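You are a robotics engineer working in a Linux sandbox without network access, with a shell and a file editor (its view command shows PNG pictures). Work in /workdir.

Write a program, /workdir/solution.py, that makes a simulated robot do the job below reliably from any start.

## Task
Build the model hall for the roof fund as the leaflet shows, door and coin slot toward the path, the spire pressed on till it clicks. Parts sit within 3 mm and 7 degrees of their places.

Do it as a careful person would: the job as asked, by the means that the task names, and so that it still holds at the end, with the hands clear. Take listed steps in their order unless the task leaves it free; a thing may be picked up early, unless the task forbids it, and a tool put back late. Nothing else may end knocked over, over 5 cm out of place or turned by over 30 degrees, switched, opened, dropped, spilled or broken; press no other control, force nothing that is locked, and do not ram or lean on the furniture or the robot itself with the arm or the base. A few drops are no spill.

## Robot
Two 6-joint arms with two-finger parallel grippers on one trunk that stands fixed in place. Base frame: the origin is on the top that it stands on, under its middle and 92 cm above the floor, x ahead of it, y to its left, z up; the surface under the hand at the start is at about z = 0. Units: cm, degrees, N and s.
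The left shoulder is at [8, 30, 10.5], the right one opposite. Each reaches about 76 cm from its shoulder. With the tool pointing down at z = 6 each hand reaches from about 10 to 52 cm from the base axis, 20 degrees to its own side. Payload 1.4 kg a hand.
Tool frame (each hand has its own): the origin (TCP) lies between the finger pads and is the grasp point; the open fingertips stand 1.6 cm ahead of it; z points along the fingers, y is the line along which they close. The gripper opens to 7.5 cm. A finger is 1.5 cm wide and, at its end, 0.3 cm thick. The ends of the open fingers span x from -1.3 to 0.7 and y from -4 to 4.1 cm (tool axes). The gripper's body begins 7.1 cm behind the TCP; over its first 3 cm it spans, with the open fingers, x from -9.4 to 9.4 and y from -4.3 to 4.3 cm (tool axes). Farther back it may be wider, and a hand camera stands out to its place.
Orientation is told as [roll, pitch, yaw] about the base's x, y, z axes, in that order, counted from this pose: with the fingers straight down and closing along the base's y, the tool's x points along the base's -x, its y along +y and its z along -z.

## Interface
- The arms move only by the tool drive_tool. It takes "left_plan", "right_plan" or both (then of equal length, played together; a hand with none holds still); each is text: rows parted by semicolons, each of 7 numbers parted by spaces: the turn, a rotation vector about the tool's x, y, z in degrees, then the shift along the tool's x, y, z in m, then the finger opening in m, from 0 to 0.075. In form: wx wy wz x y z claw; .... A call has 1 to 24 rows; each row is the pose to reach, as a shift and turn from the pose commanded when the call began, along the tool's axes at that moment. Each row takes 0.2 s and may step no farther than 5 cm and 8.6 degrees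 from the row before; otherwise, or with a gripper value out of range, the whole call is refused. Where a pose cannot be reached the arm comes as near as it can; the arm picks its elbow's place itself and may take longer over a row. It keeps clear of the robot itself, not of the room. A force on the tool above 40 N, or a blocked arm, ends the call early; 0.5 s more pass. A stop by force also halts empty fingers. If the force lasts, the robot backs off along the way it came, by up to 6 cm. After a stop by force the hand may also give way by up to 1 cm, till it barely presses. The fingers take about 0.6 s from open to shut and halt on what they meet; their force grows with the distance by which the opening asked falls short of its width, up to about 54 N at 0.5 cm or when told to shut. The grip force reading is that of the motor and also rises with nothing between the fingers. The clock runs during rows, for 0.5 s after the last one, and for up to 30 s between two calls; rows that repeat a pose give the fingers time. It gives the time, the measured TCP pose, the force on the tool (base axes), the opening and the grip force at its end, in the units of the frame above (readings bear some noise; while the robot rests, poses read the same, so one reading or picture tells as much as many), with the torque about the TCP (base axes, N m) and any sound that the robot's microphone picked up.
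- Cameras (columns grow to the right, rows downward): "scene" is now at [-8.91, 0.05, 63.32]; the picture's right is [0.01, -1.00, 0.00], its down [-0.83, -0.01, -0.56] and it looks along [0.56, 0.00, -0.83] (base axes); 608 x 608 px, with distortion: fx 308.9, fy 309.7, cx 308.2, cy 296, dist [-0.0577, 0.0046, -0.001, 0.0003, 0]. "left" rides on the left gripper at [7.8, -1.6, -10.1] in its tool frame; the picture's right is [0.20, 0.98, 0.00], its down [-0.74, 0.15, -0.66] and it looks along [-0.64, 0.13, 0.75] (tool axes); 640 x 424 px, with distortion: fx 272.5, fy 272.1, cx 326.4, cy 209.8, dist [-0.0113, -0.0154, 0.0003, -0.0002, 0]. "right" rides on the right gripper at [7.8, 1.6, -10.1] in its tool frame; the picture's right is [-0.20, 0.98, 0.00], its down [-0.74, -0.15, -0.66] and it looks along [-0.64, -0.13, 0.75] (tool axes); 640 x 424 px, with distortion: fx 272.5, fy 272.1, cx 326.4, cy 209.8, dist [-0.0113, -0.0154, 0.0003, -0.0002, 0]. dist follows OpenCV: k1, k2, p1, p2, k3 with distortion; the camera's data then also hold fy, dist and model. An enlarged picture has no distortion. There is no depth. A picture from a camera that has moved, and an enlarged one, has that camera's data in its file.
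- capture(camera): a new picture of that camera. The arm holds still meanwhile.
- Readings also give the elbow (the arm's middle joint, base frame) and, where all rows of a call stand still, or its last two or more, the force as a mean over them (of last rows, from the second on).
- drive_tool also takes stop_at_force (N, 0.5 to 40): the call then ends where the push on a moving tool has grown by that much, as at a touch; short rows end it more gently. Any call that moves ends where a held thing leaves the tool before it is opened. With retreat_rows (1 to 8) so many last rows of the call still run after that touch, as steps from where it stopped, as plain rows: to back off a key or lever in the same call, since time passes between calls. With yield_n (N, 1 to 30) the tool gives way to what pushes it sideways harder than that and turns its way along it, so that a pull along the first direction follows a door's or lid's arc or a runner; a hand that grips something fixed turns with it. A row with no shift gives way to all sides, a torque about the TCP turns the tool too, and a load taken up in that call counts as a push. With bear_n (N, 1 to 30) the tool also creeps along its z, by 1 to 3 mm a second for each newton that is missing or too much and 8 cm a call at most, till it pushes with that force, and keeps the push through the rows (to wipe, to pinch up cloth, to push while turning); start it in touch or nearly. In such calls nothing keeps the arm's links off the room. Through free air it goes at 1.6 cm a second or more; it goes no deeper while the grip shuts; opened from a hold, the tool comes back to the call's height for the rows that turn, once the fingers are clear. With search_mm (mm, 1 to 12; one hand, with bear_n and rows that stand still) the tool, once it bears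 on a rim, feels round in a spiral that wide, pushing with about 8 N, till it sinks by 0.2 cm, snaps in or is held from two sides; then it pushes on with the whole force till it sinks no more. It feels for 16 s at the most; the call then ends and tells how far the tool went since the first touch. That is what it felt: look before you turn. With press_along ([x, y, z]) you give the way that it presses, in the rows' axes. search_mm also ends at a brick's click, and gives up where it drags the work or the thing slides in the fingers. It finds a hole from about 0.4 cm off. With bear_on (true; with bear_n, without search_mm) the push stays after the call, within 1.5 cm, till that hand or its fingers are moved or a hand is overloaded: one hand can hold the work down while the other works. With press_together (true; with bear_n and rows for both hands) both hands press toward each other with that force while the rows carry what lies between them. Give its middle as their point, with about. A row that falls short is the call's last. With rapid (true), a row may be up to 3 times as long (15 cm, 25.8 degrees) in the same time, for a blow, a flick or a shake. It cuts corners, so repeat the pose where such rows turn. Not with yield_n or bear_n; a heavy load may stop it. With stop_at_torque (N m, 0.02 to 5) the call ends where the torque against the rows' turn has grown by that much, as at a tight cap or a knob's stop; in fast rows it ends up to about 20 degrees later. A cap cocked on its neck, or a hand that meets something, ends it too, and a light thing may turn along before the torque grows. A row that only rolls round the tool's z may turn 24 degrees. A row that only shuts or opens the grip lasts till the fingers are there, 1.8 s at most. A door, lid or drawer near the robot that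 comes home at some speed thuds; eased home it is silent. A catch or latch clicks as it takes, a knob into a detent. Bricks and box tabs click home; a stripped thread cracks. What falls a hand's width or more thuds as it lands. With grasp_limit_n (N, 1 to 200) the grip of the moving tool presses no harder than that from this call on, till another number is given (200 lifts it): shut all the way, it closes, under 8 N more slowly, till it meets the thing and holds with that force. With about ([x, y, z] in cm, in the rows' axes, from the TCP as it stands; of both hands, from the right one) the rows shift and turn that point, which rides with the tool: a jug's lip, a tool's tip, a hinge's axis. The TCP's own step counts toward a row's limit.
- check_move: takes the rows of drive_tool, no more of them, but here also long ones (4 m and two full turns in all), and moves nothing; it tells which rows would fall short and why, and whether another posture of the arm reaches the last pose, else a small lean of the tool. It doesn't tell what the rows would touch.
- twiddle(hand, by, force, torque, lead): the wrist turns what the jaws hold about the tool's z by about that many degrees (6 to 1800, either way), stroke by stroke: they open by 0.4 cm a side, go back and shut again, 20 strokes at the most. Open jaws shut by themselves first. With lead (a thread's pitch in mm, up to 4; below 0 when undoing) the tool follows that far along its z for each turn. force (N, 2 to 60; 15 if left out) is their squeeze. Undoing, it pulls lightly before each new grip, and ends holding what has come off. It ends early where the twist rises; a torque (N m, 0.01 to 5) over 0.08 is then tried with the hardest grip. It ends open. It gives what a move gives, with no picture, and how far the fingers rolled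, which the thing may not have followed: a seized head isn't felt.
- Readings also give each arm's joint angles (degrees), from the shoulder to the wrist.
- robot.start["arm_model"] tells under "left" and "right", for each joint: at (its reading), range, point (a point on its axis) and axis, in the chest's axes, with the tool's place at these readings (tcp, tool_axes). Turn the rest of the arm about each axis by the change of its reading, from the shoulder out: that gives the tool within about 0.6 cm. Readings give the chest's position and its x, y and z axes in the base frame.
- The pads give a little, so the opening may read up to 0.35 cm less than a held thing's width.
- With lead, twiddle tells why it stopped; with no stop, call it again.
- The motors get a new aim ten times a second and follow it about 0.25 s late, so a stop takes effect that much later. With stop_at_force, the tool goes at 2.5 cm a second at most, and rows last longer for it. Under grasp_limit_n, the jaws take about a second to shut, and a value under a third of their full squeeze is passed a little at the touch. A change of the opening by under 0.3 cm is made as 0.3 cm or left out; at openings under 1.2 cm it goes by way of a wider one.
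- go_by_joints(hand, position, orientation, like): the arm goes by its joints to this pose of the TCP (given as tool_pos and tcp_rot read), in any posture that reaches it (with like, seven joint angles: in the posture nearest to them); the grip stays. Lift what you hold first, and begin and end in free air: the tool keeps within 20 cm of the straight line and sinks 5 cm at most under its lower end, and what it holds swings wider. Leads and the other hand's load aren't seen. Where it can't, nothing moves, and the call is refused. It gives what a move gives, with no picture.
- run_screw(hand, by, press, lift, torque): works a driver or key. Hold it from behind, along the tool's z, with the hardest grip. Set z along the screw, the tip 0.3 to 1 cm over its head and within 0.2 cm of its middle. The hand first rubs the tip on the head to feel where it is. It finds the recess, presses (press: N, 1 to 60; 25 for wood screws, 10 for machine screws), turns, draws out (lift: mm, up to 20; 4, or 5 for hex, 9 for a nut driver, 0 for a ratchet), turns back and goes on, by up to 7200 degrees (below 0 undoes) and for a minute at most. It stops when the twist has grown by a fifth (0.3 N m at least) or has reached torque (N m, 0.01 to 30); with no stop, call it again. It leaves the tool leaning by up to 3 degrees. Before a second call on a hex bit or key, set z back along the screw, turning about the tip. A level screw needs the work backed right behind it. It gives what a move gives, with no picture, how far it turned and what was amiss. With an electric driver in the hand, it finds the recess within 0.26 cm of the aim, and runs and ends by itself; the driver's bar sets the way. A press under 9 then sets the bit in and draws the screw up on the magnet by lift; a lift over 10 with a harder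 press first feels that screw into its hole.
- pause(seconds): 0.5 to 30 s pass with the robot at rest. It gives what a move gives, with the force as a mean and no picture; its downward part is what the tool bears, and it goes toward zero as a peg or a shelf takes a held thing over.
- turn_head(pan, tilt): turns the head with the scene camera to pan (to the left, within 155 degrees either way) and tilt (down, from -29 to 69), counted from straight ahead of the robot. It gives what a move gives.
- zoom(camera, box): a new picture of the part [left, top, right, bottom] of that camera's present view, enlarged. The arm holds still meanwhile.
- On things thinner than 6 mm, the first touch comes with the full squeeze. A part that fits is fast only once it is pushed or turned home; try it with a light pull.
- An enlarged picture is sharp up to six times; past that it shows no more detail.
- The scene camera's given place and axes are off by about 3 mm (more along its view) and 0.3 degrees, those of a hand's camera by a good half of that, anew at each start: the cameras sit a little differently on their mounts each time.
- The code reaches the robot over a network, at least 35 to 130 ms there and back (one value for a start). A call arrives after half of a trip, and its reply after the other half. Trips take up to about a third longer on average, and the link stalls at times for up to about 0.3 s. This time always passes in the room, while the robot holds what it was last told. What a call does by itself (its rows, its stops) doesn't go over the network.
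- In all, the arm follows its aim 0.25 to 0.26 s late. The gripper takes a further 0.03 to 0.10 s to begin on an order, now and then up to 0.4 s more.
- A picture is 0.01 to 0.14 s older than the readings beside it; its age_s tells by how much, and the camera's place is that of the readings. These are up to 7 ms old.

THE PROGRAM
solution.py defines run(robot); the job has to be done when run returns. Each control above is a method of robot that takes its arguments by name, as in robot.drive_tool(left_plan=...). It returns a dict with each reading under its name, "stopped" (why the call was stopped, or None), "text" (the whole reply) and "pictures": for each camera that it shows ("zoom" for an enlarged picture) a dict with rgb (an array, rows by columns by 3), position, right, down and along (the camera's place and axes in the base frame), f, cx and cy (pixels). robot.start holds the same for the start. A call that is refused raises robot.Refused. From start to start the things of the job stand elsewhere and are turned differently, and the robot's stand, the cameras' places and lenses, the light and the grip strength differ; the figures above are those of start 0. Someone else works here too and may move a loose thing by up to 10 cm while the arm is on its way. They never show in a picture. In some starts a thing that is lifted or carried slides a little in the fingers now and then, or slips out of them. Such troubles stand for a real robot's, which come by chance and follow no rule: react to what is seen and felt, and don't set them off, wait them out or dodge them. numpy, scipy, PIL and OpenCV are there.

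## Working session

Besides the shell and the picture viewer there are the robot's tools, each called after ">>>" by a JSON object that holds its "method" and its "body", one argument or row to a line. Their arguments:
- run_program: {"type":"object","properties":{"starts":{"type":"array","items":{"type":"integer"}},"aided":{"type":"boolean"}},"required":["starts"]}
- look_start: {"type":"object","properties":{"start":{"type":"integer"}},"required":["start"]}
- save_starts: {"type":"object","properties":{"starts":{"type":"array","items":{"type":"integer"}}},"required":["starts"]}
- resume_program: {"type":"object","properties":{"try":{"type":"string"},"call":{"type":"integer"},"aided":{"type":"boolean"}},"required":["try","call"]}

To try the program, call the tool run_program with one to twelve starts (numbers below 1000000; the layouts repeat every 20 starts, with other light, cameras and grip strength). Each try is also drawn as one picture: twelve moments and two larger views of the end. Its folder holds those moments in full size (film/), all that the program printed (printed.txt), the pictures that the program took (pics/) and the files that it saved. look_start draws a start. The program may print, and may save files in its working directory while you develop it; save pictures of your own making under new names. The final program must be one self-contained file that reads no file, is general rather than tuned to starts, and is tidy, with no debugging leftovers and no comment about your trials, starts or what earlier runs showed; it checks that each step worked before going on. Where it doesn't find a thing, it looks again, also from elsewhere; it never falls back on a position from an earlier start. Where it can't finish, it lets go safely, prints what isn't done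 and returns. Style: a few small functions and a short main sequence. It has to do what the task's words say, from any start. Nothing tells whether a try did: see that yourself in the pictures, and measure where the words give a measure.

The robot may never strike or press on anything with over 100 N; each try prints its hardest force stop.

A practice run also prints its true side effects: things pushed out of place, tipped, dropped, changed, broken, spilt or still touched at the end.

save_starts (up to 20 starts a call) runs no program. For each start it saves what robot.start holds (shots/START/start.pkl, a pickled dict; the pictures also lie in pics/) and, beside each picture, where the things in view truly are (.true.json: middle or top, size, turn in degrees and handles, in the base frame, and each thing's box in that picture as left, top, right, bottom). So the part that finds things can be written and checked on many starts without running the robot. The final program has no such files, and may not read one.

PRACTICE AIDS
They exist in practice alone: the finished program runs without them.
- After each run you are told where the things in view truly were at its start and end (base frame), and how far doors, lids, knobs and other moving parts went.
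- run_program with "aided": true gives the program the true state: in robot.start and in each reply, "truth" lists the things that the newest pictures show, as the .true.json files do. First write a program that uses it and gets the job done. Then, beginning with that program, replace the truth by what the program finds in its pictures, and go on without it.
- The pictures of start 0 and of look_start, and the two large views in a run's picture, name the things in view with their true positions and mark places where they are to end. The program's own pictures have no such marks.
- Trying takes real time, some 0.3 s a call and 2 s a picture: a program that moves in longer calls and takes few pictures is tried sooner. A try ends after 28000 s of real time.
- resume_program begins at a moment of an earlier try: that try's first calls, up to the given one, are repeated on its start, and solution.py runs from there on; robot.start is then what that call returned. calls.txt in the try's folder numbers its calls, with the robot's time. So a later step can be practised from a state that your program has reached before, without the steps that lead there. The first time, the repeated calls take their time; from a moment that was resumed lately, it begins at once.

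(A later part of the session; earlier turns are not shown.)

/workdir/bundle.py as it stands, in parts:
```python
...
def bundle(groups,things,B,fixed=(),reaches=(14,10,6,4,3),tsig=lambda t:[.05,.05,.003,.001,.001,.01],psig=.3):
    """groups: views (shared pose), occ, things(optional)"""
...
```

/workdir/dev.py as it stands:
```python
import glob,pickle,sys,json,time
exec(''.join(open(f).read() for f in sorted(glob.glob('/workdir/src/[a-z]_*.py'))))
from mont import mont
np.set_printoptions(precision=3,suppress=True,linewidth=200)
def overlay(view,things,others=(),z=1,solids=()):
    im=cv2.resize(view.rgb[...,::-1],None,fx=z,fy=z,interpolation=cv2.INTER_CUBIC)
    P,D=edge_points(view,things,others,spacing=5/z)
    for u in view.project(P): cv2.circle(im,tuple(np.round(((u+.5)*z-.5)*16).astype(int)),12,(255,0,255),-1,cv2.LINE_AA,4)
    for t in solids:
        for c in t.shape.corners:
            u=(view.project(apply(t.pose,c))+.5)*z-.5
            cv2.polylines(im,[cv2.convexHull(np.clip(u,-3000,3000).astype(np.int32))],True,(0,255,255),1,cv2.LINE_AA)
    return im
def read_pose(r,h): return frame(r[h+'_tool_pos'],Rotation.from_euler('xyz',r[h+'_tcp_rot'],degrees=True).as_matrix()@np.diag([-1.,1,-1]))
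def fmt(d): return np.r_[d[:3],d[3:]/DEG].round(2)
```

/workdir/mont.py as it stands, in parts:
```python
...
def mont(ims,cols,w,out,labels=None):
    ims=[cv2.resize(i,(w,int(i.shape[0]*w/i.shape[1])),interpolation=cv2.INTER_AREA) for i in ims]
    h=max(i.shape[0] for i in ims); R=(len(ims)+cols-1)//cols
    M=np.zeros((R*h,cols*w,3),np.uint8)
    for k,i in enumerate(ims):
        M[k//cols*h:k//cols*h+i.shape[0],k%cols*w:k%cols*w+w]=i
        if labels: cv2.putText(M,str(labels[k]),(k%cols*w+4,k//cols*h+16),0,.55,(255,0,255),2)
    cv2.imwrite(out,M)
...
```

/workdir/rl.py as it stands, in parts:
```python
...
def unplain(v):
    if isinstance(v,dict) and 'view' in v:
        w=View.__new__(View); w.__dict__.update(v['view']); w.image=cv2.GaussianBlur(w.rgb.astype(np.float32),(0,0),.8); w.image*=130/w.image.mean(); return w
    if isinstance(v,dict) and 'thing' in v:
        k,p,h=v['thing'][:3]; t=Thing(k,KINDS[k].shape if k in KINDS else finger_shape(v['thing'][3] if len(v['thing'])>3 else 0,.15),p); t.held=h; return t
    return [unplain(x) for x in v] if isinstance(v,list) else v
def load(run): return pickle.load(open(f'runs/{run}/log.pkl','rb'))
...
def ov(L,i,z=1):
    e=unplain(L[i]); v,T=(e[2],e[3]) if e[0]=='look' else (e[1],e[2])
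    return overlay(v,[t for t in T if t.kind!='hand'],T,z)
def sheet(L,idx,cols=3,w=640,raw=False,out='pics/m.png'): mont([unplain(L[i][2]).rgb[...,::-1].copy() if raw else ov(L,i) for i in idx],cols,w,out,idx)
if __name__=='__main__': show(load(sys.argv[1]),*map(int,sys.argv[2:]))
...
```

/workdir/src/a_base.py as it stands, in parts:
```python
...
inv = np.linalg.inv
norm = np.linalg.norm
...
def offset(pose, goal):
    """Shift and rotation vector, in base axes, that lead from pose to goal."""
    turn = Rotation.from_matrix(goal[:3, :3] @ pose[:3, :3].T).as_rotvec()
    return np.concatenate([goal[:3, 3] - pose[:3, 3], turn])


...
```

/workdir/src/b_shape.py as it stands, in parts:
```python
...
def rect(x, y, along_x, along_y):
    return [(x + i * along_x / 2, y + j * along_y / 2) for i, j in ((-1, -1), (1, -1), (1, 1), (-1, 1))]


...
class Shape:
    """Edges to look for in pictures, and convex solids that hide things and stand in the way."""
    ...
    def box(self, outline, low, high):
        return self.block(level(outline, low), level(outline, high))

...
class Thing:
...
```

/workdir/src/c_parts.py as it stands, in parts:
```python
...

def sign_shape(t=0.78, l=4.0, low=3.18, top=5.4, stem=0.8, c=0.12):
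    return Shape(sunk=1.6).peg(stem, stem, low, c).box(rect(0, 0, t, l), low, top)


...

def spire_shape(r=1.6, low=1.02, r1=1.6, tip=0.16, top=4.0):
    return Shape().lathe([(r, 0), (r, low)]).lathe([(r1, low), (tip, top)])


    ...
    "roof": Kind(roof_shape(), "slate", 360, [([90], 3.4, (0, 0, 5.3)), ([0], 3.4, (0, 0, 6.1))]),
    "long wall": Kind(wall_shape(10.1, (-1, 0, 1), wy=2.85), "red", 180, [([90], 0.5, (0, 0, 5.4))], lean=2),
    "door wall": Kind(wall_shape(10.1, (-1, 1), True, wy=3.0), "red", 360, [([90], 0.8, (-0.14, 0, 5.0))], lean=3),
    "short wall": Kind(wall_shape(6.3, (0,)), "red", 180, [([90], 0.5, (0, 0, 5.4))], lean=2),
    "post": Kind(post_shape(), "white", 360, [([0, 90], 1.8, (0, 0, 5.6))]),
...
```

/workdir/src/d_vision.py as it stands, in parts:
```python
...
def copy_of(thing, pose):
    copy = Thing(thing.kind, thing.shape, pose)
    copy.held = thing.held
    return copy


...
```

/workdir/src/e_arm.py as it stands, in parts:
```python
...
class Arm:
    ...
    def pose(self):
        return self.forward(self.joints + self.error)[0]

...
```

```bash
cd /workdir; python3 t4.py 2.5 1.4 1 2; grep -n "register(" src/*.py
```

```text
60
012_start1 136 was 0.71 now 0.91 moved 0.41 [(0.91, 0.0), (0.9, 0.0)] 812
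013_start0 65 was 0.54 now 0.89 moved 0.63 [(0.9, 0.0), (0.9, 0.0)] 467
013_start1 48 was 0.10 now 0.93 moved 1.50 [(0.93, 0.0), (0.93, 0.0)] 327
013_start2 67 was 0.31 now 0.41 moved 0.71 [(0.42, 0.85), (0.58, 0.74)] 261
013_start6 60 was 0.61 now 0.93 moved 0.84 [(0.93, 0.01), (0.93, 0.01)] 403
013_start6 114 was 0.66 now 0.93 moved 0.42 [(0.93, 0.0), (0.93, 0.0)] 389
2 60 0.6254881580670675
src/d_vision.py:193:def register(view, things, others, centre, doubt):
src/g_site.py:99:        found = register(wide, self.standing, self.in_view(arm), doubt) or 0
src/g_site.py:168:        register(view, [self.plate], self.built, 0.5)
```

```bash
cd /workdir; cat > b4.py <<'E'
from rl import *
from bundle import bundle
import functools
B={'post':post_shape,'roof':roof_shape,'tower':tower_shape,'chimney':chimney_shape,'step':step_shape,'sign':sign_shape,'tree':tree_shape,'spire':spire_shape,
 'door wall':functools.partial(wall_shape,10.1,(-1,1),True),'short wall':functools.partial(wall_shape,6.3,(0,)),'long wall':functools.partial(wall_shape,10.1,(-1,0,1),wy=2.85)}
kind=sys.argv[1]; fixed=sys.argv[2].split(','); t=Thing(kind,B[kind](),np.eye(4)); t.held=True; groups=[]
for run in sys.argv[3:]:
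    L=load(run); last=None
    for i,e in enumerate(L):
        if e[0]=='refit' and e[1].replace('held ','')==kind and e[3]>.6:
            j=i
            while L[j][0]!='look': j-=1
            key=(e[1],tuple((L[j][5]/.1).round()))
            if L[j][2]['view']['f']<300 or key==last: continue
            last=key; x=unplain(L[j]); v=x[2]; p=e[2]; v.pose=inv(p)@v.pose
            me=min([o for o in x[3] if o.kind==kind],key=lambda o:norm(o.pose[:3,3]-p[:3,3]))
            occ=[copy_of(o,inv(p)@o.pose) for o in x[3] if o is not me and norm(o.pose[:3,3]-p[:3,3])<14]
            if not e[1].startswith('held') and t.shape.sunk: occ.append(Thing('h',Shape().box(rect(0,0,3,12 if 'wall' in kind else 3),0,t.shape.sunk),np.eye(4)))
            groups.append(dict(views=[v],occ=occ,tag=(run,j,e[1]),v0=v.pose.copy()))
groups=groups[:8]
bundle(groups,[t],B,fixed=[(kind,k) for k in fixed],reaches=(10,7,4,3),tsig=lambda t:[1e-4]*6,psig=.2)
for g in groups: print(g['tag'],fmt(offset(np.eye(4),g['v0']@inv(g['views'][0].pose))))
mont([overlay(g['views'][0],[t],g['occ'],1) for g in groups[:6]],3,640,'pics/m.png')
E
sed -i 's/def spire_shape(r=1.6, low=1.02, r1=1.6,/def spire_shape(r=1.6, low=1.02, r1=1.52,/' src/c_parts.py; python3 b4.py spire r,top 013_start9
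```

```text
10 734 0.5167591925309977
7 740 0.34581195941474907
4 742 0.2528207969831847
3 739 0.23080395657697841
spire low=0.990 r1=1.472 tip=0.171
pix [ 0.007 -0.053]
('013_start9', 137, 'spire') [-0.01 -0.03  0.05 -0.35 -0.01  0.36]
('013_start9', 159, 'held spire') [-0.02 -0.06  0.02 -1.17  0.54 -0.48]
('013_start9', 186, 'held spire') [-0.03 -0.07  0.03 -1.12  0.51  0.23]
('013_start9', 225, 'spire') [-0.08 -0.14  0.14 -0.35  0.54 -0.01]
```

View /workdir/pics/m.png

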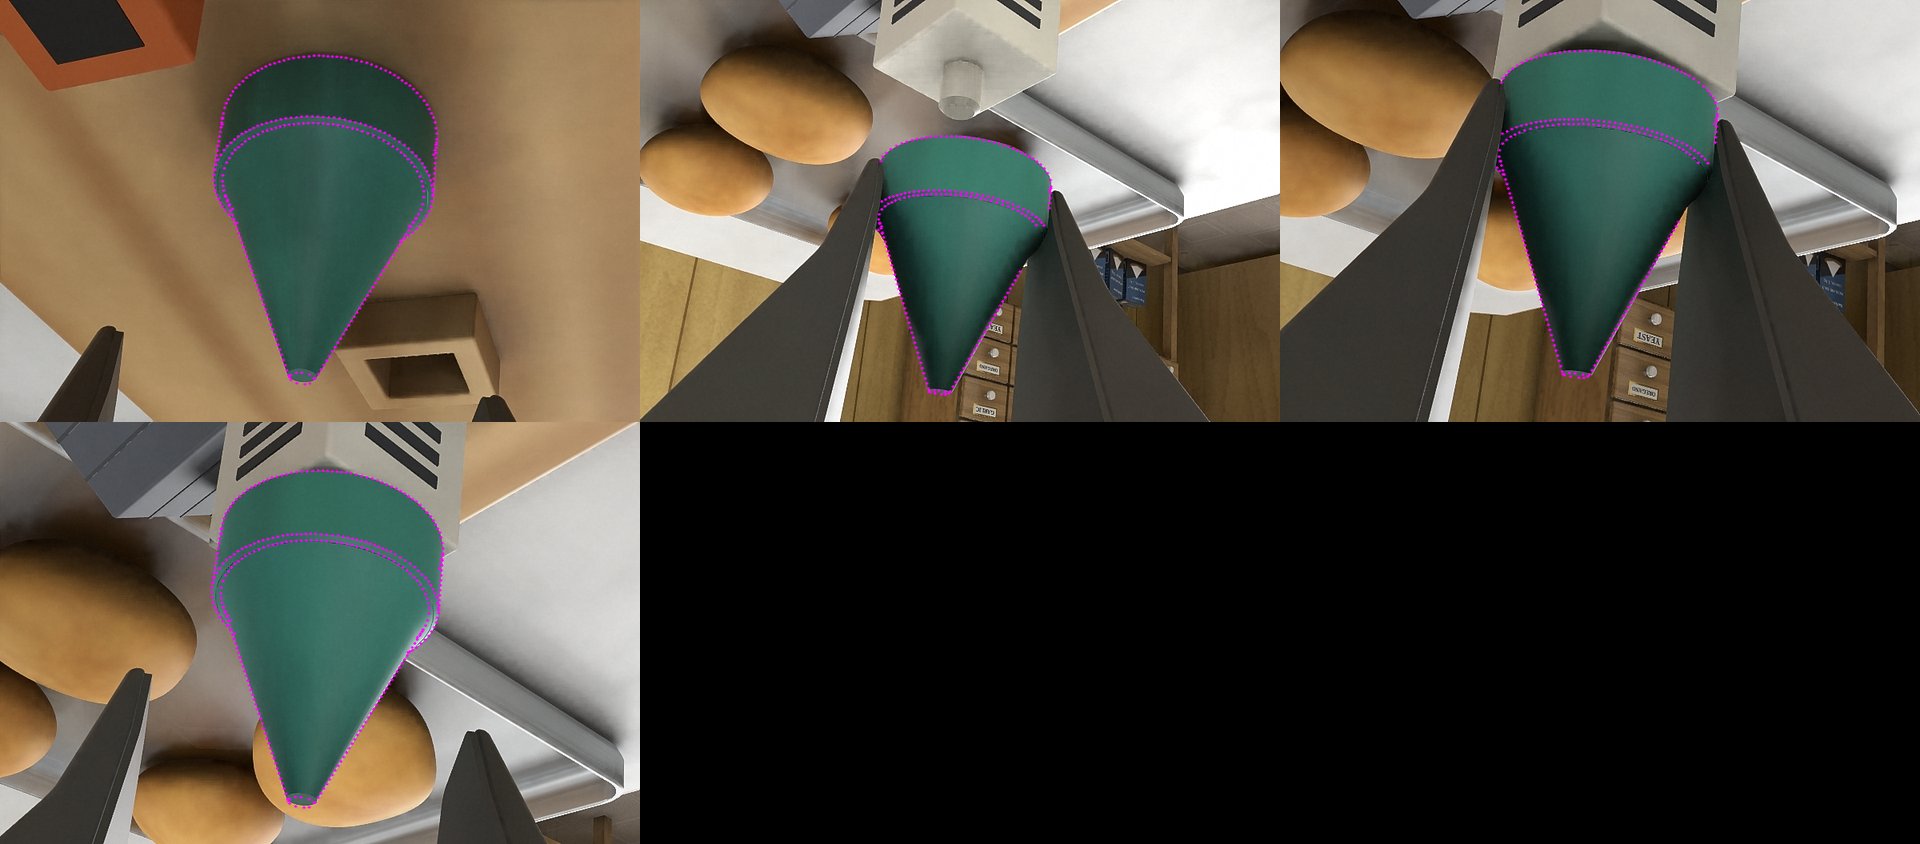

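```bash
cd /workdir; sed -i 's/def spire_shape(r=1.6, low=1.02, r1=1.52, tip=0.16/def spire_shape(r=1.6, low=1.0, r1=1.48, tip=0.17/' src/c_parts.py
(python3 b4.py sign l,t,stem 013_start6 013_start11 | tail -10; python3 b4.py tree r0 013_start6 013_start4| tail -10; python3 b4.py tower a 013_start9| tail -7 ) > o1.txt 2>&1 &
(python3 b4.py "short wall" dl,dw,d0,dh,dx,wy 012_start6 012_start9 | tail -10; python3 b4.py "long wall" dl,dw,d0,dh,dx 012_start0| tail -6;  python3 b4.py "door wall" dl 012_start1| tail -6) > o2.txt 2>&1; wait; cat o1.txt o2.txt
```

```text
sign low=3.124? top=5.409? c=0.088?
pix [-0.019 -0.034]
('013_start6', 102, 'sign') [ 0.02  0.24 -0.33 -0.03  0.35  0.57]
('013_start6', 118, 'held sign') [ 0.04  0.22 -0.28 -0.38 -0.07  0.98]
('013_start6', 129, 'held sign') [ 0.04  0.25 -0.33 -0.44  0.05  1.03]
('013_start6', 155, 'held sign') [ 0.02  0.09  0.1   1.53 -0.5   0.31]
('013_start6', 165, 'sign') [ 0.02  0.17 -0.13  0.64  0.04  0.29]
('013_start11', 49, 'sign') [ 0.02  0.28 -0.34 -0.08  0.45  0.53]
('013_start11', 65, 'held sign') [ 0.05  0.27 -0.32 -0.6  -0.18  1.2 ]
('013_start11', 80, 'sign') [ 0.03  0.18 -0.12  0.67 -0.14  0.22]
4 821 0.19567719018856203
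3 819 0.15830130981168805
tree stem=0.395 low=3.394? r1=1.506 mid=5.232? r2=0.294 top=7.308?
pix [0.045 0.087]
('013_start6', 48, 'tree') [ 0.09 -0.02 -0.08 -0.27 -1.21  3.06]
('013_start6', 64, 'held tree') [ 0.1  -0.02 -0.12 -0.21 -1.01  0.78]
('013_start6', 80, 'held tree') [ 0.16 -0.04 -0.09 -0.47 -2.1   0.19]
('013_start4', 48, 'tree') [ 0.13 -0.02 -0.12 -0.25 -1.22  2.63]
('013_start4', 64, 'held tree') [ 0.1  -0.02 -0.12 -0.17 -1.06  0.69]
('013_start4', 79, 'tree') [ 0.08 -0.01 -0.04 -0.23 -1.58  1.3 ]
tower foot=0.939 top=3.699 peg=1.609 pin=0.404 tip=4.641 c=0.002 lw=1.420 l0=1.691 lp=0.403 lh=0.226
pix [-0.012 -0.063]
('013_start9', 48, 'tower') [ 0.01  0.05  0.08 -0.02 -0.27 -0.45]
('013_start9', 73, 'held tower') [-0.01  0.06  0.09  0.06 -0.02 -0.29]
('013_start9', 124, 'tower') [-0.01  0.03  0.09 -0.08  0.03  0.05]
('013_start9', 159, 'tower') [-0.03  0.01  0.09 -0.05  0.37  0.24]
('013_start9', 186, 'tower') [ 0.02  0.01  0.02 -1.15 -1.45 -0.93]
4 755 0.21082418781607276
3 759 0.19224818604072572
short wall t=0.488 h=6.458? w0=2.246? w1=5.340? ww=1.993? wx=0.287 c=0.063?
pix [ 0.018 -0.028]
('012_start6', 322, 'short wall') [ 0.   -0.01  0.03 -0.05  0.    0.01]
('012_start6', 338, 'held short wall') [-0.    0.01  0.06 -0.2  -0.03 -0.03]
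('012_start6', 392, 'short wall') [ 0.05 -0.72 -0.35 -1.83  0.2   0.03]
('012_start9', 151, 'short wall') [ 0.03 -0.23  0.19 -0.75 -0.04  0.16]
('012_start9', 167, 'held short wall') [-0.    0.01  0.02 -0.04 -0.05  0.03]
('012_start9', 199, 'short wall') [-0.06  0.39 -0.23  1.46  0.12 -0.05]
pix [-0.001  0.003]
('012_start0', 196, 'long wall') [-0.04 -0.85  0.56 -2.84  1.28  0.44]
('012_start0', 217, 'held long wall') [-0.02  0.09 -0.08  0.08  0.04 -0.07]
('012_start0', 229, 'held long wall') [-0.02  0.1  -0.12 -0.1   0.   -0.06]
('012_start0', 248, 'held long wall') [-0.02  0.17 -0.13  0.18  0.01 -0.13]
('012_start0', 273, 'long wall') [ 0.01 -0.52 -0.05 -0.66 -0.11  0.07]
('012_start1', 156, 'door wall') [ 0.06 -0.1   0.02 -0.53 -0.51  0.02]
('012_start1', 172, 'held door wall') [-0.   -0.03  0.05 -0.27 -0.16 -0.16]
('012_start1', 184, 'held door wall') [-0.01 -0.03  0.05 -0.26 -0.1  -0.22]
('012_start1', 196, 'held door wall') [-0.   -0.03  0.07 -0.36 -0.17 -0.15]
('012_start1', 226, 'held door wall') [ 0.01 -0.04 -0.   -0.06 -0.07 -0.05]
('012_start1', 251, 'door wall') [ 0.12 -0.09 -0.04 -0.34 -0.95 -0.1 ]
```

```bash
cd /workdir; sed -i 's/low=3.18, top=5.4, stem=0.8/low=3.1, top=5.3, stem=0.8/' src/c_parts.py; python3 b4.py sign l,top 013_start6 013_start11 | tail -10; cp pics/m.png pics/m1.png; python3 - <<'E'
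from rl import *
a=cv2.imread('pics/m1.png')[:424]
b=np.hstack([ov(load('012_start1'),156),ov(load('012_start0'),196),ov(load('012_start9'),151)])
cv2.imwrite('pics/m.png',np.vstack([a,b]))
E
```

```text
sign t=0.803 low=3.058 stem=0.773 c=-0.318
pix [-0.017 -0.014]
('013_start6', 102, 'sign') [ 0.02  0.32 -0.22  1.29  0.31  0.2 ]
('013_start6', 118, 'held sign') [ 0.05  0.44 -0.45  0.16  0.45  0.62]
('013_start6', 129, 'held sign') [ 0.04  0.46 -0.44  0.36  0.71  0.53]
('013_start6', 155, 'held sign') [ 0.04  0.29 -0.08  1.78 -0.02 -0.06]
('013_start6', 165, 'sign') [ 0.03  0.25 -0.02  2.08 -0.15 -0.03]
('013_start11', 49, 'sign') [ 0.02  0.37 -0.25  1.28  0.37  0.22]
('013_start11', 65, 'held sign') [ 0.06  0.5  -0.54 -0.8   0.52  0.91]
('013_start11', 80, 'sign') [ 0.03  0.27 -0.04  1.97 -0.19  0.06]
```

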